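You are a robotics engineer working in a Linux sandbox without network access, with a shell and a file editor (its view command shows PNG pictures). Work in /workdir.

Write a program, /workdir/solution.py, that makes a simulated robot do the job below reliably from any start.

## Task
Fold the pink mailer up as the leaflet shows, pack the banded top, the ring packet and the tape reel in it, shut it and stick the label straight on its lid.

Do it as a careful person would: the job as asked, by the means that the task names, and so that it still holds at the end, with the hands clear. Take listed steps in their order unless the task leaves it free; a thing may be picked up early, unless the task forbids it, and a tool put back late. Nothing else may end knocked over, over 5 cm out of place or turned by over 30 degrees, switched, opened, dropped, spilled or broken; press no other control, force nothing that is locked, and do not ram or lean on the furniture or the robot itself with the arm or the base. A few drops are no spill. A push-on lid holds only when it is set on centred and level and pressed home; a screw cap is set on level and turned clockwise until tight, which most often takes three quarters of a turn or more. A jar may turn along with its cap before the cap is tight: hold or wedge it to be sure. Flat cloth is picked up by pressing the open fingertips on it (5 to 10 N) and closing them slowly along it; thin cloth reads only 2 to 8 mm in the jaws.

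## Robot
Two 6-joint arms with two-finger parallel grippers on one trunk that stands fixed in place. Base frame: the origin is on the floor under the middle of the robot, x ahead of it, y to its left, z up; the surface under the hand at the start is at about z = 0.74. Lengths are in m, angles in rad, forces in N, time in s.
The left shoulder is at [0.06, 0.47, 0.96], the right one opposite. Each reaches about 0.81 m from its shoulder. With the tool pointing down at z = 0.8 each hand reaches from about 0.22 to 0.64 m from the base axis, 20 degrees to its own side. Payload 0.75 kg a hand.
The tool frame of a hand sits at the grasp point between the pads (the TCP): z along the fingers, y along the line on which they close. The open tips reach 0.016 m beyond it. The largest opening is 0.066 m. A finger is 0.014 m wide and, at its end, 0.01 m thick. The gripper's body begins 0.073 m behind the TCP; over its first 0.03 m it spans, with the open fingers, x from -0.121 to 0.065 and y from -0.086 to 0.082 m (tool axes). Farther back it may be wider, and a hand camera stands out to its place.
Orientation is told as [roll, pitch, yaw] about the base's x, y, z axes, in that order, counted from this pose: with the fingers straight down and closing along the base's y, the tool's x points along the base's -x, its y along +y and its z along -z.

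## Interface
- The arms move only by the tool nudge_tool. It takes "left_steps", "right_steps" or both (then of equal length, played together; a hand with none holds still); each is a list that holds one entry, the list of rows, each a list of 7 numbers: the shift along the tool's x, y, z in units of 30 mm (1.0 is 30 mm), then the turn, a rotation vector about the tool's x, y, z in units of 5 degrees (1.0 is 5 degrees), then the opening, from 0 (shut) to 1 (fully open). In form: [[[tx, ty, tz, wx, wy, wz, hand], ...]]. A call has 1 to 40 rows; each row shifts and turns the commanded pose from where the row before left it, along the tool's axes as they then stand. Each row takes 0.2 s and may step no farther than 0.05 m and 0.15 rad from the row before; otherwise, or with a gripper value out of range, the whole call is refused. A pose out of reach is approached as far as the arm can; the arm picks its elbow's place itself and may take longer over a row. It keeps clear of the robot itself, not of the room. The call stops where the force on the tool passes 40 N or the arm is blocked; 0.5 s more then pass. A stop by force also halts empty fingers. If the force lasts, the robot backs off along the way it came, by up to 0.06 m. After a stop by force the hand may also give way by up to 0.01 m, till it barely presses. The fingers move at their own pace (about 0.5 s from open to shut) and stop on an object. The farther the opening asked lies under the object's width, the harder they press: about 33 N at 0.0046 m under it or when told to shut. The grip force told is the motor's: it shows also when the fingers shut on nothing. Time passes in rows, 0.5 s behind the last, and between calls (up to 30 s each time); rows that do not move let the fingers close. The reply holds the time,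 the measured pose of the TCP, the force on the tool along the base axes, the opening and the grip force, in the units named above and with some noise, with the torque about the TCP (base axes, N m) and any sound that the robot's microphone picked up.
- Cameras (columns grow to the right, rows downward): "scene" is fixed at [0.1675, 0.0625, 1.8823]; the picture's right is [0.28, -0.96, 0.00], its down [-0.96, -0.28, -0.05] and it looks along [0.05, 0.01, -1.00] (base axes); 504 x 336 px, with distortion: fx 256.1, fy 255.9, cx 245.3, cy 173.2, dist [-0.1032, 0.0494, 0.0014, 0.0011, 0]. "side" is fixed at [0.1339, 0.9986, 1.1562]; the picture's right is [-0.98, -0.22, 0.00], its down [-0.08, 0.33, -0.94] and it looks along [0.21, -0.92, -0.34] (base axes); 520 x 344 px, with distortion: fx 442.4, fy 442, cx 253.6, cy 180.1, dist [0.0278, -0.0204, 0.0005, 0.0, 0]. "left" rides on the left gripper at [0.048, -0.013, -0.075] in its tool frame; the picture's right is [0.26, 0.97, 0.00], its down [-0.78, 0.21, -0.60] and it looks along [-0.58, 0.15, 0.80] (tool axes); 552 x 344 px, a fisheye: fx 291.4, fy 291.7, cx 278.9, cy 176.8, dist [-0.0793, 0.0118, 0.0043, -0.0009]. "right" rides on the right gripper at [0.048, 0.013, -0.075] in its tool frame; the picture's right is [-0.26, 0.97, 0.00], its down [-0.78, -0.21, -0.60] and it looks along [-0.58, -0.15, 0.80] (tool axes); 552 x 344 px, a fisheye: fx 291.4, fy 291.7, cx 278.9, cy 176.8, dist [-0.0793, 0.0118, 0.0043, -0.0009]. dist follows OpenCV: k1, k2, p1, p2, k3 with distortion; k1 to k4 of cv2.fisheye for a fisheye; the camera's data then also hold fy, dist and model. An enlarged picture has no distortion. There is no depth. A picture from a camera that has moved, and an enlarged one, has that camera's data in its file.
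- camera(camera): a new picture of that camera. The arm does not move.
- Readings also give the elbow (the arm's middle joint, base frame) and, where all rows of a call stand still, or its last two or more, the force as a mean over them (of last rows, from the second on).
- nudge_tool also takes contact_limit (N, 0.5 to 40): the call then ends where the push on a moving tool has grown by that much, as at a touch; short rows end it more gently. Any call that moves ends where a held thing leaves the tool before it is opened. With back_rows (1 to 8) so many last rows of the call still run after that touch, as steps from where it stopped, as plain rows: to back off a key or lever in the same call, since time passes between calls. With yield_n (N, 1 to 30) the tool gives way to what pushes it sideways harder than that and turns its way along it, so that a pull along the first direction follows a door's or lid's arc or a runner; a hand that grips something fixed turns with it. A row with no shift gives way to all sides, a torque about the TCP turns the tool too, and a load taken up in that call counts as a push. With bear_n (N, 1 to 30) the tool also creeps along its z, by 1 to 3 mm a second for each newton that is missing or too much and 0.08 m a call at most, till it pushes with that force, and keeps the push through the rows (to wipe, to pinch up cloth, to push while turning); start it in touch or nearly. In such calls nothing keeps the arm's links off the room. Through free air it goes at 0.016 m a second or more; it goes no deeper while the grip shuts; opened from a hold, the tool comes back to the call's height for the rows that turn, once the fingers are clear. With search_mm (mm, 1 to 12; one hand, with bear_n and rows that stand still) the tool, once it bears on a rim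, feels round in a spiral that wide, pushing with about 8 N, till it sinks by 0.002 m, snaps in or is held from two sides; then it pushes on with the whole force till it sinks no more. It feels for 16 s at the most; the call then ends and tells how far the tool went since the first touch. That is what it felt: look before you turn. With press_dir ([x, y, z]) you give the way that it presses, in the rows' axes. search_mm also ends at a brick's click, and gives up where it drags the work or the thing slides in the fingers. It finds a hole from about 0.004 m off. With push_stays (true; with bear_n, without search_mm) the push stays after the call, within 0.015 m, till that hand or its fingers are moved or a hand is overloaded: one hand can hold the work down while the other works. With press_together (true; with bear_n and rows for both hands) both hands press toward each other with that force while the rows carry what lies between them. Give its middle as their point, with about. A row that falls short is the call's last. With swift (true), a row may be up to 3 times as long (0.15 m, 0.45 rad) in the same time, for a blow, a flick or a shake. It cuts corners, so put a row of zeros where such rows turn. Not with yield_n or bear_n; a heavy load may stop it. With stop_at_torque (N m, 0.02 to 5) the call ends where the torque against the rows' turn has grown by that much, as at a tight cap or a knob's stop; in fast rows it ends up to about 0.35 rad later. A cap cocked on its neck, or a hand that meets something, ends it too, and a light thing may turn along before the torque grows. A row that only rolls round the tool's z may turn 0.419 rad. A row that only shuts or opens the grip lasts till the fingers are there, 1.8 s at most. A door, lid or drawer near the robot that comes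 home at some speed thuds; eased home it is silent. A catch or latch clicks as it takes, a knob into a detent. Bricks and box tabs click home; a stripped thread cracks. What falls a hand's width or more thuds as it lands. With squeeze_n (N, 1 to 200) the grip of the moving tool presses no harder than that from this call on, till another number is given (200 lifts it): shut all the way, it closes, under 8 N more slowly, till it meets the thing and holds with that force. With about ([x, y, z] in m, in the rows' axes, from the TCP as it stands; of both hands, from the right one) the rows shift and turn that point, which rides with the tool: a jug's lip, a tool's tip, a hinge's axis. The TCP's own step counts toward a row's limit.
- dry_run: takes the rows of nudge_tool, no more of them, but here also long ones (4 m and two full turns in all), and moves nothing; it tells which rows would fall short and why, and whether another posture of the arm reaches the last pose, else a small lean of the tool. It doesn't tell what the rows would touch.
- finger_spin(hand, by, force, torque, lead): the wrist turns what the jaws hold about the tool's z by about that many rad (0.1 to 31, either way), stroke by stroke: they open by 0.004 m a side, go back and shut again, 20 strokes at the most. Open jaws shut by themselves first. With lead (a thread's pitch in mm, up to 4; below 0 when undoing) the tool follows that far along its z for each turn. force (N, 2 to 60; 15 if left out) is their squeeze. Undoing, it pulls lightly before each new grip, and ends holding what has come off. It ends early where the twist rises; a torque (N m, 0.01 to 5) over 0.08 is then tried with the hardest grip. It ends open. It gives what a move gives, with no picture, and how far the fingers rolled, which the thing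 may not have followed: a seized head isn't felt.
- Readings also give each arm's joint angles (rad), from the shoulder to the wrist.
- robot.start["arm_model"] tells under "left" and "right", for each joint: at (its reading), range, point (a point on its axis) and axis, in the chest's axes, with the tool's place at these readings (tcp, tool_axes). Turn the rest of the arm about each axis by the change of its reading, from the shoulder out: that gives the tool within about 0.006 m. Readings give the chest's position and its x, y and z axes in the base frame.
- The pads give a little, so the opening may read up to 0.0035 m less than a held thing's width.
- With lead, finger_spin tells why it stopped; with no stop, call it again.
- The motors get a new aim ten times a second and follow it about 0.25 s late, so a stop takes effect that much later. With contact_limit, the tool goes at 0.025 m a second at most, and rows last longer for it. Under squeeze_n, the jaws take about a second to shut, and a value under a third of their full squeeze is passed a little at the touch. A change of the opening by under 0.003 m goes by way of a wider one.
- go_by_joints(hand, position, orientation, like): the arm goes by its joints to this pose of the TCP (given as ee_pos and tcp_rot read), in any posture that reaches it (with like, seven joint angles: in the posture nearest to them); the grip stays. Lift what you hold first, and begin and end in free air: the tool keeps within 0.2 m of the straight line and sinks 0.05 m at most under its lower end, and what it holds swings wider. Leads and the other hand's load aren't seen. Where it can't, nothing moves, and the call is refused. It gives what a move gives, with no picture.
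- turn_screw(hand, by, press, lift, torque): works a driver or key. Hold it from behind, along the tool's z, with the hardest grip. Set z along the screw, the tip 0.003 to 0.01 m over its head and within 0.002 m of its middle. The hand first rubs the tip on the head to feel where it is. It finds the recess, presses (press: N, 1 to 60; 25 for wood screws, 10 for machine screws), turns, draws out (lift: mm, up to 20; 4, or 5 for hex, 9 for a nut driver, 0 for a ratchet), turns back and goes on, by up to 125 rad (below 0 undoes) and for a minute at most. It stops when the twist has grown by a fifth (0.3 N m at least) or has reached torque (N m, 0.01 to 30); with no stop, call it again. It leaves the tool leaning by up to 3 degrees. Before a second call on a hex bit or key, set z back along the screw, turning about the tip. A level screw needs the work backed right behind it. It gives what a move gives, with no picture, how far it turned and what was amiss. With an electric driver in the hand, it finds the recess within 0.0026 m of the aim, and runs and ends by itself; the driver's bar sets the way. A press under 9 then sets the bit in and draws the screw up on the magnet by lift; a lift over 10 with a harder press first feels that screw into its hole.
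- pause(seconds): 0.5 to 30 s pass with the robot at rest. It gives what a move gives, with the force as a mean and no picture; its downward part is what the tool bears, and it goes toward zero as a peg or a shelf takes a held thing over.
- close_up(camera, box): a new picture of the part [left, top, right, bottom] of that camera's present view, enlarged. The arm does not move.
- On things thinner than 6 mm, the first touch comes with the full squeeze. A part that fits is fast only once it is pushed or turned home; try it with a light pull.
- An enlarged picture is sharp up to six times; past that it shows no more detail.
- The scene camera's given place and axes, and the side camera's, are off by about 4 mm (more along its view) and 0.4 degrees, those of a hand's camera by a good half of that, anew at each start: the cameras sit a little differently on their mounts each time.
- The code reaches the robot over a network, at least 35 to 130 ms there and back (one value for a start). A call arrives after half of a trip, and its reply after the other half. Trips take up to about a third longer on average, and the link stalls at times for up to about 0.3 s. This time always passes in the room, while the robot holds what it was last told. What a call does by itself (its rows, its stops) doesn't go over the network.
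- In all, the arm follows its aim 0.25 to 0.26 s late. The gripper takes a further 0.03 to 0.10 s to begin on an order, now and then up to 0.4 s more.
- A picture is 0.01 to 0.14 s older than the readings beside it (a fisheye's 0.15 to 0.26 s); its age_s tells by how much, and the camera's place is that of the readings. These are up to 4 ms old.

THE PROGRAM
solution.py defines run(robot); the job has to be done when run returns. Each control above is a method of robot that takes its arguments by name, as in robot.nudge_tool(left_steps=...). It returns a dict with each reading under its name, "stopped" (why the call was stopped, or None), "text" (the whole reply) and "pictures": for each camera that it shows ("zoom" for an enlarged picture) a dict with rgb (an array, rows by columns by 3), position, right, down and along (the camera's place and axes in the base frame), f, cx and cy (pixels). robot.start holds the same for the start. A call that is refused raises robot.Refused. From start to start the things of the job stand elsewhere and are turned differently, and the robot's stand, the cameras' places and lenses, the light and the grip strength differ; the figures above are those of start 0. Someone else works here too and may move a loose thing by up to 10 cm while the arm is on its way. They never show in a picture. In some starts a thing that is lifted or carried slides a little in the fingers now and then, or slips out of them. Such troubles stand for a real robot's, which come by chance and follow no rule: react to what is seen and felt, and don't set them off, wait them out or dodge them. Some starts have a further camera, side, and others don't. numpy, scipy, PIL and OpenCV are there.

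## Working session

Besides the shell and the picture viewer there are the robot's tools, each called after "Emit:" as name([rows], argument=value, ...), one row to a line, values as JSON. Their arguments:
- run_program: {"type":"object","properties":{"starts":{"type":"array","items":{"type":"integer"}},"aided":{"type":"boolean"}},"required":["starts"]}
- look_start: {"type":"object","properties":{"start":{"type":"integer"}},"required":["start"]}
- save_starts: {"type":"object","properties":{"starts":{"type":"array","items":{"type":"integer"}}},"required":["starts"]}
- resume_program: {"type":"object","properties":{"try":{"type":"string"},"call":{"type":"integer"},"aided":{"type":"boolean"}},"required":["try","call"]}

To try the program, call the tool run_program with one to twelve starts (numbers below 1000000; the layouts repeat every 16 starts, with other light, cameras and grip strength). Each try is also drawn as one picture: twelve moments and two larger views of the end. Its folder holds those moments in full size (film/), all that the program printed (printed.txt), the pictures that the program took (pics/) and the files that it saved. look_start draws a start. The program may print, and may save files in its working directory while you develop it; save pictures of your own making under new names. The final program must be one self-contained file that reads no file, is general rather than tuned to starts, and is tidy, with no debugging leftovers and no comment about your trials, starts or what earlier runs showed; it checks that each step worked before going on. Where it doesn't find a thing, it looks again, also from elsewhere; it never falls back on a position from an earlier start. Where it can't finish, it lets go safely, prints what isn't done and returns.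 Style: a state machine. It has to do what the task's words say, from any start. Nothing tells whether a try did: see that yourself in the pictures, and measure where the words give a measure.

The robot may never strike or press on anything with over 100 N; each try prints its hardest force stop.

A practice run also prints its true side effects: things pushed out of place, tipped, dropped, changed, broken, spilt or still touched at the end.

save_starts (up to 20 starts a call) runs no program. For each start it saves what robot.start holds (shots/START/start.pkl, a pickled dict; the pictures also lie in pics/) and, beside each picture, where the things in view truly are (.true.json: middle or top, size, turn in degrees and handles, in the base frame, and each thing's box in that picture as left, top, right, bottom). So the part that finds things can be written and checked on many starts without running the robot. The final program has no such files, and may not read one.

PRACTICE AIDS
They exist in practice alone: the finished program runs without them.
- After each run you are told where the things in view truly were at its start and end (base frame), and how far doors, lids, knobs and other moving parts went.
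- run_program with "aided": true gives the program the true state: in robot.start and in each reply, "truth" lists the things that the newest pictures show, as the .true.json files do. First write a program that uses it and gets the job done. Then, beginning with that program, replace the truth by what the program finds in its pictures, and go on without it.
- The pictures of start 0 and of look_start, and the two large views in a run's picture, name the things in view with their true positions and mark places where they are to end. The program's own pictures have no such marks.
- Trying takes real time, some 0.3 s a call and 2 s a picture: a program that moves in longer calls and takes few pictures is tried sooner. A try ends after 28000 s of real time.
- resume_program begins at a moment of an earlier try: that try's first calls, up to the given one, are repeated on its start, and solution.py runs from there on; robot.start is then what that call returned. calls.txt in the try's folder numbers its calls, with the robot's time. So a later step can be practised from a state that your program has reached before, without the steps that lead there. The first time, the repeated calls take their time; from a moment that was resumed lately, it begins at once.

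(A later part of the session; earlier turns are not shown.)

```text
Stopped: stopped in row 24 (left hand): the force on the tool passed its limit at 40 N (the readings are from after the stop); the commanded pose is now the measured one. Not done: fold the mailer up; pack the banded top; pack the ring packet; pack the tape reel; shut the lid; stick the label on.

start 63: the program ran to its end; ended at 955 s after 461 calls; force stops 2, the hardest at 40 N; side effects: none; picture: runs/101_start63/film.png
truly, at the start (base frame, m): pink mailer middle [0.36, 0.106, 0.741], turned -61.0 degrees; banded top middle [0.475, 0.413, 0.757], turned -85.0 degrees; pink mailer inside top [0.364, 0.107, 0.743], turned -61.0 degrees; ring packet middle [0.474, 0.567, 0.748], turned -56.0 degrees; tape reel middle [0.33, 0.386, 0.757], turned -89.0 degrees; label middle [0.374, -0.275, 0.815], turned -90.0 degrees; pink mailer front wall middle [0.286, 0.064, 0.741], turned to 0.0 degrees (shut 90.0, open 0.0); pink mailer right front ear middle [0.336, -0.024, 0.741], turned to -0.0 degrees (shut 90.0, open 0.0); pink mailer right outer wall middle [0.418, 0.001, 0.741], turned to -0.0 degrees (shut 90.0, open 0.0); pink mailer left front ear middle [0.237, 0.154, 0.741], turned to -0.0 degrees (shut 90.0, open 0.0); pink mailer right wall top middle [0.438, -0.034, 0.741], turned to 0.0 degrees (shut 90.0, open 0.0); pink mailer left outer wall middle [0.302, 0.211, 0.741], turned to -0.0 degrees (shut 90.0, open 0.0); pink mailer back wall middle [0.435, 0.147, 0.741], turned to -0.0 degrees (shut 90.0, open 0.0); pink mailer right inner wall middle [0.456, -0.068, 0.741], turned to 0.0 degrees (shut 90.0, open 0.0); pink mailer right back ear middle [0.483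, 0.057, 0.741], turned to 0.0 degrees (shut 90.0, open 0.0); small green board middle [0.405, 0.412, 0.744], turned -89.0 degrees
truly, at the end (base frame, m): pink mailer middle [0.382, 0.032, 0.741], turned -98.0 degrees; banded top middle [0.471, 0.412, 0.757], turned -86.0 degrees; pink mailer inside top [0.386, 0.031, 0.743], turned -98.0 degrees; ring packet middle [0.474, 0.567, 0.748], turned -56.0 degrees; tape reel middle [0.33, 0.386, 0.757], turned -89.0 degrees; label middle [0.374, -0.275, 0.815], turned -90.0 degrees; small green board middle [0.405, 0.412, 0.744], turned -89.0 degrees; label feeder middle [0.415, -0.275, 0.777], turned -90.0 degrees; pink mailer left lid wing middle [0.449, 0.122, 0.861], turned to -1.1 degrees (shut 90.0, open 0.0); skirt on a hanger middle [0.598, -0.675, 1.092], turned -178.0 degrees; pink mailer left wall top middle [0.393, 0.111, 0.815], turned to 86.2 degrees (shut 90.0, open 0.0); pink mailer left front ear middle [0.366, 0.115, 0.776], turned to 89.4 degrees (shut 90.0, open 0.0); pink mailer right lid wing middle [0.42, -0.073, 0.861], turned to 1.8 degrees (shut 90.0, open 0.0); pink mailer left outer wall middle [0.393, 0.114, 0.778], turned to 89.6 degrees (shut 90.0, open 0.0); pink mailer left inner wall middle [0.392, 0.107, 0.779], turned to 93.2 degrees (shut 90.0, open 0.0); pink mailer left back ear middle [0.421, 0.107, 0.777], turned to 89.4 degrees (shut 90.0, open 0.0)
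truly, parts that move: pink mailer front wall turns from 90 (shut) to 0 (open) degrees: 0 at the start, 0 to 138.4 on the way, 91 at the end; pink mailer right front ear turns from 90 (shut) to 0 (open) degrees: -0 at the start, -4.8 to 158.3 on the way, 89.4 at the end; pink mailer right outer wall turns from 90 (shut) to 0 (open) degrees: -0 at the start, -1.3 to 90.8 on the way, 89.6 at the end; pink mailer left front ear turns from 90 (shut) to 0 (open) degrees: -0 at the start, -4.8 to 159.4 on the way, 89.4 at the end; pink mailer right wall top turns from 90 (shut) to 0 (open) degrees: 0 at the start, -1.2 to 94.3 on the way, 93.3 at the end; pink mailer left outer wall turns from 90 (shut) to 0 (open) degrees: -0 at the start, -0.1 to 90.3 on the way, 89.6 at the end; pink mailer back wall turns from 90 (shut) to 0 (open) degrees: -0 at the start, -0.6 to 92.8 on the way, 88.3 at the end; pink mailer right inner wall turns from 90 (shut) to 0 (open) degrees: 0 at the start, -0.1 to 111.4 on the way, 86.1 at the end
Stopped: the banded top did not go into the mailer. Not done: pack the banded top; pack the ring packet; pack the tape reel; shut the lid; stick the label on.

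start 64: the program ran to its end; ended at 639 s after 307 calls; force stops 3, the hardest at 41 N; side effects: none; picture: runs/101_start64/film.png
truly, at the start (base frame, m): pink mailer middle [0.26, 0.005, 0.741], turned -114.0 degrees; banded top middle [0.398, 0.374, 0.757], turned -94.0 degrees; pink mailer inside top [0.264, 0.003, 0.743], turned -114.0 degrees; ring packet middle [0.309, 0.486, 0.748], turned 176.0 degrees; tape reel middle [0.251, 0.37, 0.757], turned -98.0 degrees; label middle [0.276, -0.337, 0.815], turned -91.0 degrees; small green board middle [0.329, 0.384, 0.744], turned -98.0 degrees; pink mailer back wall middle [0.339, -0.03, 0.741], turned to -0.0 degrees (shut 90.0, open 0.0); pink mailer left back ear middle [0.379, 0.063, 0.741], turned to 0.0 degrees (shut 90.0, open 0.0); pink mailer left outer wall middle [0.309, 0.115, 0.741], turned to -0.0 degrees (shut 90.0, open 0.0); pink mailer front wall middle [0.183, 0.04, 0.741], turned to -0.0 degrees (shut 90.0, open 0.0); pink mailer right back ear middle [0.296, -0.122, 0.741], turned to 0.0 degrees (shut 90.0, open 0.0); pink mailer right outer wall middle [0.211, -0.105, 0.741], turned to -0.0 degrees (shut 90.0, open 0.0); pink mailer left front ear middle [0.225, 0.132, 0.741], turned to -0.0 degrees (shut 90.0, open 0.0); pink mailer lid middle [0.415, -0.064, 0.741], turned to -0.0 degrees (shut 90.0, open 0.0); pink mailer left wall top middle [0.326, 0.151, 0.741], turned to 0.0 degrees (shut 90.0, open 0.0)
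truly, at the end (base frame, m): pink mailer middle [0.515, -0.051, 0.742], turned -116.0 degrees; banded top middle [0.398, 0.374, 0.757], turned -94.0 degrees; pink mailer inside top [0.518, -0.053, 0.743], turned -116.0 degrees; ring packet middle [0.309, 0.486, 0.748], turned 176.0 degrees; tape reel middle [0.251, 0.37, 0.757], turned -98.0 degrees; label middle [0.276, -0.337, 0.815], turned -91.0 degrees; label feeder middle [0.316, -0.338, 0.777], turned -91.0 degrees; small green board middle [0.329, 0.384, 0.744], turned -98.0 degrees; skirt on a hanger middle [0.498, -0.725, 1.092], turned -178.0 degrees; pink mailer right inner wall middle [0.427, -0.229, 0.742], turned to -0.1 degrees (shut 90.0, open 0.0); pink mailer right lid wing middle [0.525, -0.166, 0.86], turned to -1.1 degrees (shut 90.0, open 0.0); pink mailer right wall top middle [0.444, -0.194, 0.742], turned to 1.1 degrees (shut 90.0, open 0.0); pink mailer right front ear middle [0.448, -0.114, 0.778], turned to 72.5 degrees (shut 90.0, open 0.0); pink mailer right outer wall middle [0.461, -0.158, 0.742], turned to -0.0 degrees (shut 90.0, open 0.0); pink mailer right back ear middle [0.505, -0.14, 0.778], turned to 78.0 degrees (shut 90.0, open 0.0); pink mailer tuck flap middle [0.574, -0.08, 0.941], turned to -0.0 degrees (shut 90.0, open 0.0)
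truly, parts that move: pink mailer back wall turns from 90 (shut) to 0 (open) degrees: -0 at the start, -0.7 to 91.7 on the way, 84.5 at the end; pink mailer left back ear turns from 90 (shut) to 0 (open) degrees: 0 at the start, -14.4 to 149.8 on the way, 118.4 at the end; pink mailer left outer wall turns from 90 (shut) to 0 (open) degrees: -0 at the start, -1.8 to 89.9 on the way, 58.6 at the end; pink mailer front wall turns from 90 (shut) to 0 (open) degrees: -0 at the start, -0 to 140.9 on the way, 84.3 at the end; pink mailer right back ear turns from 90 (shut) to 0 (open) degrees: 0 at the start, -14.4 to 150 on the way, 78 at the end; pink mailer right outer wall turns from 90 (shut) to 0 (open) degrees: -0 at the start, -1.3 to 5.5 on the way, -0 at the end; pink mailer left front ear turns from 90 (shut) to 0 (open) degrees: -0 at the start, -9 to 160.2 on the way, 92.1 at the end; pink mailer lid turns from 90 (shut) to 0 (open) degrees: -0 at the start, -0 to 9.1 on the way, 0.9 at the end
Stopped: stopped in row 24 (left hand): the force on the tool passed its limit at 40 N (the readings are from after the stop); the commanded pose is now the measured one. Not done: fold the mailer up; pack the banded top; pack the ring packet; pack the tape reel; shut the lid; stick the label on.

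start 65: the program ran to its end; ended at 640 s after 318 calls; force stops 3, the hardest at 45 N; side effects: none; picture: runs/101_start65/film.png
truly, at the start (base frame, m): pink mailer middle [0.307, 0.043, 0.741], turned -75.0 degrees; banded top middle [0.451, 0.558, 0.748], turned 163.0 degrees; pink mailer inside top [0.311, 0.044, 0.743], turned -75.0 degrees; ring packet middle [0.35, 0.44, 0.757], turned -98.0 degrees; tape reel middle [0.263, 0.293, 0.75], turned 0.0 degrees; label middle [0.329, -0.308, 0.815], turned -92.0 degrees; small green board middle [0.355, 0.42, 0.744], turned -90.0 degrees; pink mailer front wall middle [0.225, 0.021, 0.741], turned to -0.0 degrees (shut 90.0, open 0.0); pink mailer right front ear middle [0.251, -0.076, 0.741], turned to -0.0 degrees (shut 90.0, open 0.0); pink mailer right outer wall middle [0.337, -0.073, 0.741], turned to -0.0 degrees (shut 90.0, open 0.0); pink mailer back wall middle [0.39, 0.065, 0.741], turned to -0.0 degrees (shut 90.0, open 0.0); pink mailer right wall top middle [0.347, -0.112, 0.741], turned to 0.0 degrees (shut 90.0, open 0.0); pink mailer right back ear middle [0.414, -0.034, 0.741], turned to 0.0 degrees (shut 90.0, open 0.0); pink mailer left front ear middle [0.2, 0.12, 0.741], turned to -0.0 degrees (shut 90.0, open 0.0); pink mailer left outer wall middle [0.277, 0.159, 0.742], turned to 0.0 degrees (shut 90.0, open 0.0); pink mailer left back ear middle [0.362, 0.163, 0.741], turned to 0.0 degrees (shut 90.0, open 0.0)
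truly, at the end (base frame, m): pink mailer middle [0.528, -0.025, 0.741], turned -117.0 degrees; banded top middle [0.451, 0.558, 0.748], turned 163.0 degrees; pink mailer inside top [0.531, -0.027, 0.743], turned -117.0 degrees; ring packet middle [0.35, 0.44, 0.757], turned -98.0 degrees; tape reel middle [0.292, 0.392, 0.757], turned 1.0 degrees; label middle [0.331, -0.312, 0.815], turned -94.0 degrees; label feeder middle [0.371, -0.315, 0.777], turned -94.0 degrees; small green board middle [0.355, 0.42, 0.744], turned -90.0 degrees; skirt on a hanger middle [0.548, -0.675, 1.092], turned -178.0 degrees; pink mailer right inner wall middle [0.438, -0.202, 0.742], turned to -0.1 degrees (shut 90.0, open 0.0); pink mailer right lid wing middle [0.537, -0.14, 0.86], turned to 0.4 degrees (shut 90.0, open 0.0); blouse on a hanger middle [0.544, -0.753, 1.118], turned 178.0 degrees; pink mailer right wall top middle [0.456, -0.167, 0.742], turned to 1.2 degrees (shut 90.0, open 0.0)
truly, parts that move: pink mailer front wall turns from 90 (shut) to 0 (open) degrees: -0 at the start, -0 to 139.4 on the way, 83.2 at the end; pink mailer right front ear turns from 90 (shut) to 0 (open) degrees: -0 at the start, -6.4 to 157.3 on the way, 83.5 at the end; pink mailer right outer wall turns from 90 (shut) to 0 (open) degrees: -0 at the start, -1 to 4.7 on the way, -0 at the end; pink mailer back wall turns from 90 (shut) to 0 (open) degrees: -0 at the start, -0.6 to 85.1 on the way, 84 at the end; pink mailer right wall top turns from 90 (shut) to 0 (open) degrees: 0 at the start, 0 to 2.5 on the way, 1.2 at the end; pink mailer right back ear turns from 90 (shut) to 0 (open) degrees: 0 at the start, -16.3 to 151.1 on the way, 74.1 at the end; pink mailer left front ear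 turns from 90 (shut) to 0 (open) degrees: -0 at the start, -6.4 to 155 on the way, 92.6 at the end; pink mailer left outer wall turns from 90 (shut) to 0 (open) degrees: 0 at the start, -1.7 to 89.9 on the way, 57.7 at the end
Stopped: stopped in row 25 (left hand): the force on the tool passed its limit at 40 N (the readings are from after the stop); the commanded pose is now the measured one. Not done: fold the mailer up; pack the banded top; pack the ring packet; pack the tape reel; shut the lid; stick the label on.

start 66: the program ran to its end; ended at 1179 s after 554 calls; force stops 0; side effects: none; picture: runs/101_start66/film.png
truly, at the start (base frame, m): pink mailer middle [0.247, -0.004, 0.741], turned -64.0 degrees; banded top middle [0.423, 0.333, 0.757], turned -91.0 degrees; pink mailer inside top [0.251, -0.002, 0.743], turned -64.0 degrees; ring packet middle [0.35, 0.36, 0.757], turned -103.0 degrees; tape reel middle [0.276, 0.321, 0.757], turned -95.0 degrees; label middle [0.275, -0.375, 0.815], turned -90.0 degrees; pink mailer back wall middle [0.324, 0.034, 0.741], turned to -0.0 degrees (shut 90.0, open 0.0); pink mailer right back ear middle [0.367, -0.059, 0.741], turned to 0.0 degrees (shut 90.0, open 0.0); pink mailer right outer wall middle [0.299, -0.112, 0.741], turned to -0.0 degrees (shut 90.0, open 0.0); pink mailer front wall middle [0.17, -0.041, 0.741], turned to -0.0 degrees (shut 90.0, open 0.0); small green board middle [0.353, 0.339, 0.744], turned -95.0 degrees; pink mailer right front ear middle [0.216, -0.132, 0.741], turned to -0.0 degrees (shut 90.0, open 0.0); pink mailer right wall top middle [0.316, -0.148, 0.741], turned to 0.0 degrees (shut 90.0, open 0.0); pink mailer left back ear middle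 [0.278, 0.124, 0.741], turned to 0.0 degrees (shut 90.0, open 0.0); pink mailer lid middle [0.4, 0.07, 0.741], turned to -0.0 degrees (shut 90.0, open 0.0); pink mailer left outer wall middle [0.195, 0.104, 0.741], turned to -0.0 degrees (shut 90.0, open 0.0)
truly, at the end (base frame, m): pink mailer middle [0.328, 0.043, 0.741], turned -100.0 degrees; banded top middle [0.347, 0.041, 0.751], turned -99.0 degrees; pink mailer inside top [0.332, 0.042, 0.743], turned -100.0 degrees; ring packet middle [0.333, 0.039, 0.768], turned 171.0 degrees; tape reel middle [0.336, 0.042, 0.784], turned -129.0 degrees; label middle [0.275, -0.375, 0.815], turned -90.0 degrees; label feeder middle [0.315, -0.375, 0.777], turned -90.0 degrees; small green board middle [0.353, 0.339, 0.744], turned -95.0 degrees; pink mailer left wall top middle [0.342, 0.122, 0.815], turned to 89.7 degrees (shut 90.0, open 0.0); pink mailer left lid wing middle [0.336, 0.114, 0.82], turned to 92.3 degrees (shut 90.0, open 0.0); pink mailer left front ear middle [0.311, 0.127, 0.779], turned to 89.4 degrees (shut 90.0, open 0.0); pink mailer left outer wall middle [0.343, 0.125, 0.778], turned to 89.6 degrees (shut 90.0, open 0.0); pink mailer left inner wall middle [0.342, 0.118, 0.779], turned to 89.8 degrees (shut 90.0, open 0.0); pink mailer tuck flap middle [0.268, 0.054, 0.867], turned to 41.5 degrees (shut 90.0, open 0.0); pink mailer left back ear middle [0.369, 0.117, 0.776], turned to 89.4 degrees (shut 90.0, open 0.0); skirt on a hanger middle [0.498, -0.775, 1.092], turned -178.0 degrees
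truly, parts that move: pink mailer back wall turns from 90 (shut) to 0 (open) degrees: -0 at the start, -0.6 to 92.9 on the way, 91.1 at the end; pink mailer right back ear turns from 90 (shut) to 0 (open) degrees: 0 at the start, -20.3 to 156.5 on the way, 89.4 at the end; pink mailer right outer wall turns from 90 (shut) to 0 (open) degrees: -0 at the start, -0.5 to 90.4 on the way, 89.6 at the end; pink mailer front wall turns from 90 (shut) to 0 (open) degrees: -0 at the start, -0 to 139.7 on the way, 83 at the end; pink mailer right front ear turns from 90 (shut) to 0 (open) degrees: -0 at the start, -6.7 to 159.4 on the way, 89.4 at the end; pink mailer right wall top turns from 90 (shut) to 0 (open) degrees: 0 at the start, -1.1 to 91.9 on the way, 89.9 at the end; pink mailer left back ear turns from 90 (shut) to 0 (open) degrees: 0 at the start, -20.3 to 148 on the way, 89.4 at the end; pink mailer lid turns from 90 (shut) to 0 (open) degrees: -0 at the start, -1.8 to 85.7 on the way, 52.8 at the end
Stopped: the lid has sprung open. Not done: shut the lid; stick the label on.

start 67: the program ran to its end; ended at 941 s after 445 calls; force stops 0; side effects: none; picture: runs/101_start67/film.png
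truly, at the start (base frame, m): pink mailer middle [0.327, -0.014, 0.741], turned -125.0 degrees; banded top middle [0.421, 0.354, 0.757], turned -90.0 degrees; pink mailer inside top [0.33, -0.016, 0.743], turned -125.0 degrees; ring packet middle [0.439, 0.49, 0.748], turned -4.0 degrees; tape reel middle [0.275, 0.341, 0.757], turned -94.0 degrees; label middle [0.324, -0.325, 0.815], turned -90.0 degrees; small green board middle [0.352, 0.36, 0.744], turned -94.0 degrees; pink mailer back wall middle [0.397, -0.063, 0.741], turned to -0.0 degrees (shut 90.0, open 0.0); pink mailer right back ear middle [0.337, -0.145, 0.741], turned to 0.0 degrees (shut 90.0, open 0.0); pink mailer right outer wall middle [0.258, -0.112, 0.741], turned to -0.0 degrees (shut 90.0, open 0.0); pink mailer front wall middle [0.257, 0.035, 0.741], turned to -0.0 degrees (shut 90.0, open 0.0); pink mailer left back ear middle [0.454, 0.021, 0.741], turned to 0.0 degrees (shut 90.0, open 0.0); pink mailer left inner wall middle [0.442, 0.149, 0.741], turned to 0.0 degrees (shut 90.0, open 0.0); pink mailer lid middle [0.466, -0.112, 0.741], turned to -0.0 degrees (shut 90.0, open 0.0); pink mailer left outer wall middle [0.396, 0.084, 0.741], turned to -0.0 degrees (shut 90.0, open 0.0); pink mailer right front ear middle [0.2, -0.048, 0.741], turned to -0.0 degrees (shut 90.0, open 0.0)
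truly, at the end (base frame, m): pink mailer middle [0.352, 0.031, 0.741], turned -91.0 degrees; banded top middle [0.365, 0.03, 0.751], turned -93.0 degrees; ring packet middle [0.357, 0.03, 0.768], turned 179.0 degrees; tape reel middle [0.354, 0.032, 0.784], turned -124.0 degrees; label middle [0.364, 0.008, 0.813], turned -92.0 degrees; label feeder middle [0.365, -0.325, 0.777], turned -90.0 degrees; small green board middle [0.352, 0.36, 0.744], turned -94.0 degrees; pink mailer left wall top middle [0.354, 0.111, 0.814], turned to 90.9 degrees (shut 90.0, open 0.0); skirt on a hanger middle [0.548, -0.725, 1.092], turned -178.0 degrees; pink mailer left front ear middle [0.322, 0.112, 0.779], turned to 89.4 degrees (shut 90.0, open 0.0); pink mailer left outer wall middle [0.354, 0.115, 0.778], turned to 89.5 degrees (shut 90.0, open 0.0); pink mailer left inner wall middle [0.353, 0.108, 0.779], turned to 88.6 degrees (shut 90.0, open 0.0); pink mailer left lid wing middle [0.367, 0.102, 0.785], turned to 92.2 degrees (shut 90.0, open 0.0); pink mailer left back ear middle [0.386, 0.11, 0.779], turned to 89.4 degrees (shut 90.0, open 0.0); pink mailer right wall top middle [0.35, -0.049, 0.815], turned to 90.2 degrees (shut 90.0, open 0.0)
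truly, parts that move: pink mailer back wall turns from 90 (shut) to 0 (open) degrees: -0 at the start, -0.7 to 92.9 on the way, 82.7 at the end; pink mailer right back ear turns from 90 (shut) to 0 (open) degrees: 0 at the start, -15.3 to 152 on the way, 89.4 at the end; pink mailer right outer wall turns from 90 (shut) to 0 (open) degrees: -0 at the start, -2.2 to 90.3 on the way, 89.5 at the end; pink mailer front wall turns from 90 (shut) to 0 (open) degrees: -0 at the start, -0 to 141.6 on the way, 83.1 at the end; pink mailer left back ear turns from 90 (shut) to 0 (open) degrees: 0 at the start, -15.3 to 150.5 on the way, 89.4 at the end; pink mailer left inner wall turns from 90 (shut) to 0 (open) degrees: 0 at the start, 0 to 110.6 on the way, 88.6 at the end; pink mailer lid turns from 90 (shut) to 0 (open) degrees: -0 at the start, -0.1 to 100 on the way, 100 at the end; pink mailer left outer wall turns from 90 (shut) to 0 (open) degrees: -0 at the start, -1.7 to 90.5 on the way, 89.5 at the end

start 68: the program ran to its end; ended at 249 s after 181 calls; force stops 0; side effects: none; picture: runs/101_start68/film.png
truly, at the start (base frame, m): pink mailer middle [0.295, -0.067, 0.741], turned -112.0 degrees; banded top middle [0.434, 0.316, 0.757], turned -83.0 degrees; pink mailer inside top [0.298, -0.068, 0.743], turned -112.0 degrees; ring packet middle [0.358, 0.332, 0.757], turned -95.0 degrees; tape reel middle [0.291, 0.283, 0.757], turned -87.0 degrees; label middle [0.328, -0.437, 0.815], turned -89.0 degrees; small green board middle [0.364, 0.312, 0.744], turned -87.0 degrees; pink mailer left inner wall middle [0.37, 0.117, 0.741], turned to 0.0 degrees (shut 90.0, open 0.0); pink mailer left wall top middle [0.355, 0.081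, 0.741], turned to 0.0 degrees (shut 90.0, open 0.0); pink mailer left outer wall middle [0.34, 0.044, 0.741], turned to -0.0 degrees (shut 90.0, open 0.0); pink mailer left front ear middle [0.255, 0.059, 0.741], turned to -0.0 degrees (shut 90.0, open 0.0); pink mailer left back ear middle [0.411, -0.005, 0.741], turned to 0.0 degrees (shut 90.0, open 0.0); pink mailer front wall middle [0.216, -0.035, 0.741], turned to -0.0 degrees (shut 90.0, open 0.0); pink mailer right outer wall middle [0.249, -0.178, 0.741], turned to -0.0 degrees (shut 90.0, open 0.0); pink mailer back wall middle [0.374, -0.099, 0.741], turned to -0.0 degrees (shut 90.0, open 0.0); pink mailer right front ear middle [0.178, -0.129, 0.741], turned to -0.0 degrees (shut 90.0, open 0.0)
truly, at the end (base frame, m): pink mailer middle [0.295, -0.067, 0.741], turned -112.0 degrees; banded top middle [0.434, 0.316, 0.757], turned -83.0 degrees; pink mailer inside top [0.298, -0.068, 0.743], turned -112.0 degrees; ring packet middle [0.358, 0.332, 0.757], turned -95.0 degrees; tape reel middle [0.291, 0.283, 0.757], turned -87.0 degrees; label middle [0.328, -0.437, 0.815], turned -89.0 degrees; label feeder middle [0.369, -0.437, 0.777], turned -89.0 degrees; small green board middle [0.364, 0.312, 0.744], turned -87.0 degrees; pink mailer right inner wall middle [0.219, -0.251, 0.741], turned to 0.0 degrees (shut 90.0, open 0.0); pink mailer right wall top middle [0.234, -0.215, 0.741], turned to 0.0 degrees (shut 90.0, open 0.0); pink mailer right lid wing middle [0.413, -0.222, 0.741], turned to 0.0 degrees (shut 90.0, open 0.0); pink mailer right back ear middle [0.334, -0.193, 0.741], turned to 0.0 degrees (shut 90.0, open 0.0); pink mailer right outer wall middle [0.249, -0.178, 0.741],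 turned to -0.0 degrees (shut 90.0, open 0.0); pink mailer right front ear middle [0.178, -0.129, 0.741], turned to -0.0 degrees (shut 90.0, open 0.0); pink mailer left inner wall middle [0.37, 0.117, 0.741], turned to 0.0 degrees (shut 90.0, open 0.0); pink mailer lid middle [0.451, -0.131, 0.741], turned to -0.0 degrees (shut 90.0, open 0.0)
truly, parts that move: pink mailer left inner wall turns from 90 (shut) to 0 (open) degrees: 0 at the start, 0 to 0 on the way, 0 at the end; pink mailer left wall top turns from 90 (shut) to 0 (open) degrees: 0 at the start, 0 to 0 on the way, 0 at the end; pink mailer left outer wall turns from 90 (shut) to 0 (open) degrees: -0 at the start, -0 to -0 on the way, -0 at the end; pink mailer left front ear turns from 90 (shut) to 0 (open) degrees: -0 at the start, -0 to -0 on the way, -0 at the end; pink mailer left back ear turns from 90 (shut) to 0 (open) degrees: 0 at the start, 0 to 0 on the way, 0 at the end; pink mailer front wall turns from 90 (shut) to 0 (open) degrees: -0 at the start, -0 to -0 on the way, -0 at the end; pink mailer right outer wall turns from 90 (shut) to 0 (open) degrees: -0 at the start, -0 to -0 on the way, -0 at the end; pink mailer back wall turns from 90 (shut) to 0 (open) degrees: -0 at the start, -0 to -0 on the way, -0 at the end
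Stopped: the hands' cameras did not see the blank. Not done: fold the mailer up; pack the banded top; pack the ring packet; pack the tape reel; shut the lid; stick the label on.

start 69: the program ran to its end; ended at 666 s after 316 calls; force stops 2, the hardest at 50 N; side effects: none; picture: runs/101_start69/film.png
truly, at the start (base frame, m): pink mailer middle [0.334, 0.048, 0.741], turned -101.0 degrees; banded top middle [0.448, 0.372, 0.757], turned -83.0 degrees; pink mailer inside top [0.338, 0.047, 0.743], turned -101.0 degrees; ring packet middle [0.372, 0.389, 0.757], turned -95.0 degrees; tape reel middle [0.304, 0.341, 0.757], turned -87.0 degrees; label middle [0.324, -0.325, 0.815], turned -90.0 degrees; small green board middle [0.378, 0.369, 0.744], turned -87.0 degrees; pink mailer right outer wall middle [0.31, -0.07, 0.741], turned to -0.0 degrees (shut 90.0, open 0.0); pink mailer left inner wall middle [0.373, 0.243, 0.741], turned to 0.0 degrees (shut 90.0, open 0.0); pink mailer right front ear middle [0.232, -0.035, 0.741], turned to -0.0 degrees (shut 90.0, open 0.0); pink mailer right wall top middle [0.302, -0.109, 0.741], turned to 0.0 degrees (shut 90.0, open 0.0); pink mailer front wall middle [0.25, 0.065, 0.741], turned to -0.0 degrees (shut 90.0, open 0.0); pink mailer left wall top middle [0.365, 0.205, 0.741], turned to 0.0 degrees (shut 90.0, open 0.0); pink mailer right back ear middle [0.396, -0.068, 0.741], turned to 0.0 degrees (shut 90.0, open 0.0); pink mailer right inner wall middle [0.295, -0.147, 0.741], turned to 0.0 degrees (shut 90.0, open 0.0); pink mailer back wall middle [0.418, 0.031, 0.741], turned to -0.0 degrees (shut 90.0, open 0.0)
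truly, at the end (base frame, m): pink mailer middle [0.49, -0.026, 0.741], turned -107.0 degrees; banded top middle [0.448, 0.372, 0.757], turned -83.0 degrees; pink mailer inside top [0.493, -0.027, 0.743], turned -107.0 degrees; ring packet middle [0.372, 0.389, 0.757], turned -95.0 degrees; tape reel middle [0.304, 0.341, 0.757], turned -87.0 degrees; label middle [0.325, -0.326, 0.815], turned -91.0 degrees; label feeder middle [0.366, -0.327, 0.777], turned -91.0 degrees; small green board middle [0.378, 0.369, 0.744], turned -87.0 degrees; pink mailer right inner wall middle [0.431, -0.216, 0.742], turned to -0.1 degrees (shut 90.0, open 0.0); pink mailer right lid wing middle [0.52, -0.138, 0.86], turned to 0.3 degrees (shut 90.0, open 0.0); skirt on a hanger middle [0.548, -0.725, 1.092], turned -178.0 degrees; pink mailer right wall top middle [0.443, -0.179, 0.742], turned to 1.0 degrees (shut 90.0, open 0.0); pink mailer right outer wall middle [0.455, -0.14, 0.742], turned to 0.0 degrees (shut 90.0, open 0.0); pink mailer right front ear middle [0.436, -0.094, 0.779], turned to 85.9 degrees (shut 90.0, open 0.0); pink mailer right back ear middle [0.496, -0.119, 0.779], turned to 69.7 degrees (shut 90.0, open 0.0)
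truly, parts that move: pink mailer right outer wall turns from 90 (shut) to 0 (open) degrees: -0 at the start, -0.9 to 7.4 on the way, 0 at the end; pink mailer left inner wall turns from 90 (shut) to 0 (open) degrees: 0 at the start, 0 to 110.5 on the way, 62.8 at the end; pink mailer right front ear turns from 90 (shut) to 0 (open) degrees: -0 at the start, -8.1 to 155.2 on the way, 85.9 at the end; pink mailer right wall top turns from 90 (shut) to 0 (open) degrees: 0 at the start, 0 to 2.2 on the way, 1 at the end; pink mailer front wall turns from 90 (shut) to 0 (open) degrees: -0 at the start, -0 to 140.5 on the way, 84 at the end; pink mailer left wall top turns from 90 (shut) to 0 (open) degrees: 0 at the start, -3.4 to 77.3 on the way, 40.5 at the end; pink mailer right back ear turns from 90 (shut) to 0 (open) degrees: 0 at the start, -13.8 to 156 on the way, 69.7 at the end; pink mailer right inner wall turns from 90 (shut) to 0 (open) degrees: 0 at the start, -0.1 to 0 on the way, -0.1 at the end
Stopped: a hand cannot follow its path. Not done: fold the mailer up; pack the banded top; pack the ring packet; pack the tape reel; shut the lid; stick the label on.

start 70: the program ran to its end; ended at 683 s after 346 calls; force stops 0; side effects: none; picture: runs/101_start70/film.png
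truly, at the start (base frame, m): pink mailer middle [0.382, -0.034, 0.741], turned -126.0 degrees; banded top middle [0.478, 0.328, 0.757], turned -102.0 degrees; pink mailer inside top [0.386, -0.036, 0.743], turned -126.0 degrees; ring packet middle [0.412, 0.368, 0.757], turned -114.0 degrees; tape reel middle [0.332, 0.345, 0.757], turned -106.0 degrees; label middle [0.325, -0.375, 0.815], turned -90.0 degrees; small green board middle [0.411, 0.348, 0.744], turned -106.0 degrees; pink mailer right front ear middle [0.255, -0.066, 0.741], turned to -0.0 degrees (shut 90.0, open 0.0); pink mailer front wall middle [0.313, 0.016, 0.741], turned to -0.0 degrees (shut 90.0, open 0.0); pink mailer right outer wall middle [0.312, -0.131, 0.741], turned to -0.0 degrees (shut 90.0, open 0.0); pink mailer right wall top middle [0.288, -0.163, 0.741], turned to 0.0 degrees (shut 90.0, open 0.0); pink mailer right inner wall middle [0.265, -0.194, 0.741], turned to 0.0 degrees (shut 90.0, open 0.0); pink mailer left inner wall middle [0.499, 0.127, 0.741], turned to 0.0 degrees (shut 90.0, open 0.0); pink mailer right back ear middle [0.39, -0.165, 0.741], turned to 0.0 degrees (shut 90.0, open 0.0); pink mailer left front ear middle [0.374, 0.098, 0.741], turned to -0.0 degrees (shut 90.0, open 0.0); pink mailer back wall middle [0.452, -0.084, 0.741], turned to -0.0 degrees (shut 90.0, open 0.0)
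truly, at the end (base frame, m): pink mailer middle [0.462, -0.038, 0.741], turned -97.0 degrees; banded top middle [0.478, 0.328, 0.757], turned -102.0 degrees; pink mailer inside top [0.466, -0.038, 0.743], turned -97.0 degrees; ring packet middle [0.412, 0.368, 0.757], turned -114.0 degrees; tape reel middle [0.332, 0.345, 0.757], turned -106.0 degrees; label middle [0.325, -0.375, 0.815], turned -90.0 degrees; label feeder middle [0.365, -0.375, 0.777], turned -90.0 degrees; small green board middle [0.411, 0.348, 0.744], turned -106.0 degrees; pink mailer right inner wall middle [0.439, -0.235, 0.742], turned to -0.1 degrees (shut 90.0, open 0.0); pink mailer right wall top middle [0.443, -0.197, 0.742], turned to 1.2 degrees (shut 90.0, open 0.0); pink mailer right lid wing middle [0.54, -0.146, 0.853], turned to 0.1 degrees (shut 90.0, open 0.0); pink mailer right front ear middle [0.41, -0.115, 0.782], turned to 83.3 degrees (shut 90.0, open 0.0); pink mailer right outer wall middle [0.448, -0.157, 0.741], turned to -0.0 degrees (shut 90.0, open 0.0); skirt on a hanger middle [0.548, -0.775, 1.092], turned -178.0 degrees; pink mailer left inner wall middle [0.476, 0.085, 0.814], turned to 22.0 degrees (shut 90.0, open 0.0); pink mailer right back ear middle [0.494, -0.13, 0.781], turned to 69.7 degrees (shut 90.0, open 0.0)
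truly, parts that move: pink mailer right front ear turns from 90 (shut) to 0 (open) degrees: -0 at the start, -6.7 to 157.7 on the way, 83.3 at the end; pink mailer front wall turns from 90 (shut) to 0 (open) degrees: -0 at the start, -0 to 139.7 on the way, 67 at the end; pink mailer right outer wall turns from 90 (shut) to 0 (open) degrees: -0 at the start, -0.3 to 6.6 on the way, -0 at the end; pink mailer right wall top turns from 90 (shut) to 0 (open) degrees: 0 at the start, 0 to 1.6 on the way, 1.2 at the end; pink mailer right inner wall turns from 90 (shut) to 0 (open) degrees: 0 at the start, -0.1 to 0 on the way, -0.1 at the end; pink mailer left inner wall turns from 90 (shut) to 0 (open) degrees: 0 at the start, -0.6 to 110.4 on the way, 22 at the end; pink mailer right back ear turns from 90 (shut) to 0 (open) degrees: 0 at the start, -13.7 to 150.5 on the way, 69.7 at the end; pink mailer left front ear turns from 90 (shut) to 0 (open) degrees: -0 at the start, -6.7 to 161.3 on the way, 90.1 at the end
Stopped: the left hand cannot reach a pose it needs. Not done: fold the mailer up; pack the banded top; pack the ring packet; pack the tape reel; shut the lid; stick the label on.

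start 71: the program ran to its end; ended at 654 s after 330 calls; force stops 5, the hardest at 40 N; side effects: none; picture: runs/101_start71/film.png
truly, at the start (base frame, m): pink mailer middle [0.33, -0.059, 0.741], turned -112.0 degrees; banded top middle [0.418, 0.318, 0.757], turned -94.0 degrees; pink mailer inside top [0.333, -0.061, 0.743], turned -112.0 degrees; ring packet middle [0.347, 0.348, 0.757], turned -106.0 degrees; tape reel middle [0.271, 0.314, 0.757], turned -98.0 degrees; label middle [0.274, -0.375, 0.815], turned -90.0 degrees; pink mailer back wall middle [0.409, -0.091, 0.741], turned to -0.0 degrees (shut 90.0, open 0.0); pink mailer right back ear middle [0.37, -0.185, 0.741], turned to 0.0 degrees (shut 90.0, open 0.0); pink mailer right outer wall middle [0.285, -0.171, 0.741], turned to -0.0 degrees (shut 90.0, open 0.0); pink mailer front wall middle [0.25, -0.028, 0.741], turned to -0.0 degrees (shut 90.0, open 0.0); pink mailer left back ear middle [0.445, 0.004, 0.741], turned to 0.0 degrees (shut 90.0, open 0.0); pink mailer right front ear middle [0.214, -0.123, 0.741], turned to -0.0 degrees (shut 90.0, open 0.0); pink mailer left outer wall middle [0.374, 0.052, 0.741], turned to -0.0 degrees (shut 90.0, open 0.0); pink mailer right wall top middle [0.271, -0.208, 0.741], turned to 0.0 degrees (shut 90.0, open 0.0); pink mailer lid middle [0.487, -0.122, 0.741], turned to -0.0 degrees (shut 90.0, open 0.0); pink mailer left front ear middle [0.289, 0.066, 0.741], turned to -0.0 degrees (shut 90.0, open 0.0)
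truly, at the end (base frame, m): pink mailer middle [0.424, -0.034, 0.742], turned -88.0 degrees; banded top middle [0.418, 0.318, 0.757], turned -94.0 degrees; pink mailer inside top [0.428, -0.034, 0.743], turned -88.0 degrees; ring packet middle [0.347, 0.348, 0.757], turned -106.0 degrees; tape reel middle [0.271, 0.314, 0.757], turned -98.0 degrees; label middle [0.274, -0.375, 0.815], turned -90.0 degrees; pink mailer left lid wing middle [0.518, 0.068, 0.85], turned to 0.7 degrees (shut 90.0, open 0.0); leaflet middle [0.73, 0.205, 0.873], turned -90.0 degrees; label feeder middle [0.315, -0.375, 0.777], turned -90.0 degrees; pink mailer left inner wall middle [0.416, 0.162, 0.754], turned to 18.1 degrees (shut 90.0, open 0.0); small green board middle [0.349, 0.328, 0.744], turned -98.0 degrees; pink mailer left wall top middle [0.417, 0.125, 0.742], turned to 1.6 degrees (shut 90.0, open 0.0); pink mailer tuck flap middle [0.555, -0.029, 0.924], turned to -0.0 degrees (shut 90.0, open 0.0); pink mailer left back ear middle [0.465, 0.052, 0.782], turned to 76.9 degrees (shut 90.0, open 0.0); pink mailer left outer wall middle [0.419, 0.086, 0.741], turned to -0.0 degrees (shut 90.0, open 0.0); pink mailer lid middle [0.522, -0.03, 0.851], turned to 0.4 degrees (shut 90.0, open 0.0)
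truly, parts that move: pink mailer back wall turns from 90 (shut) to 0 (open) degrees: -0 at the start, -0.7 to 85.2 on the way, 65.4 at the end; pink mailer right back ear turns from 90 (shut) to 0 (open) degrees: 0 at the start, -16.7 to 151.8 on the way, 73.9 at the end; pink mailer right outer wall turns from 90 (shut) to 0 (open) degrees: -0 at the start, -0.6 to 4.9 on the way, -0 at the end; pink mailer front wall turns from 90 (shut) to 0 (open) degrees: -0 at the start, -0 to 139.2 on the way, 66.7 at the end; pink mailer left back ear turns from 90 (shut) to 0 (open) degrees: 0 at the start, -16.7 to 148.8 on the way, 76.9 at the end; pink mailer right front ear turns from 90 (shut) to 0 (open) degrees: -0 at the start, -6.1 to 156.9 on the way, 79 at the end; pink mailer left outer wall turns from 90 (shut) to 0 (open) degrees: -0 at the start, -1.7 to 12.8 on the way, -0 at the end; pink mailer right wall top turns from 90 (shut) to 0 (open) degrees: 0 at the start, 0 to 1.1 on the way, 1.1 at the end
Stopped: a hand cannot follow its path. Not done: fold the mailer up; pack the banded top; pack the ring packet; pack the tape reel; shut the lid; stick the label on.
```

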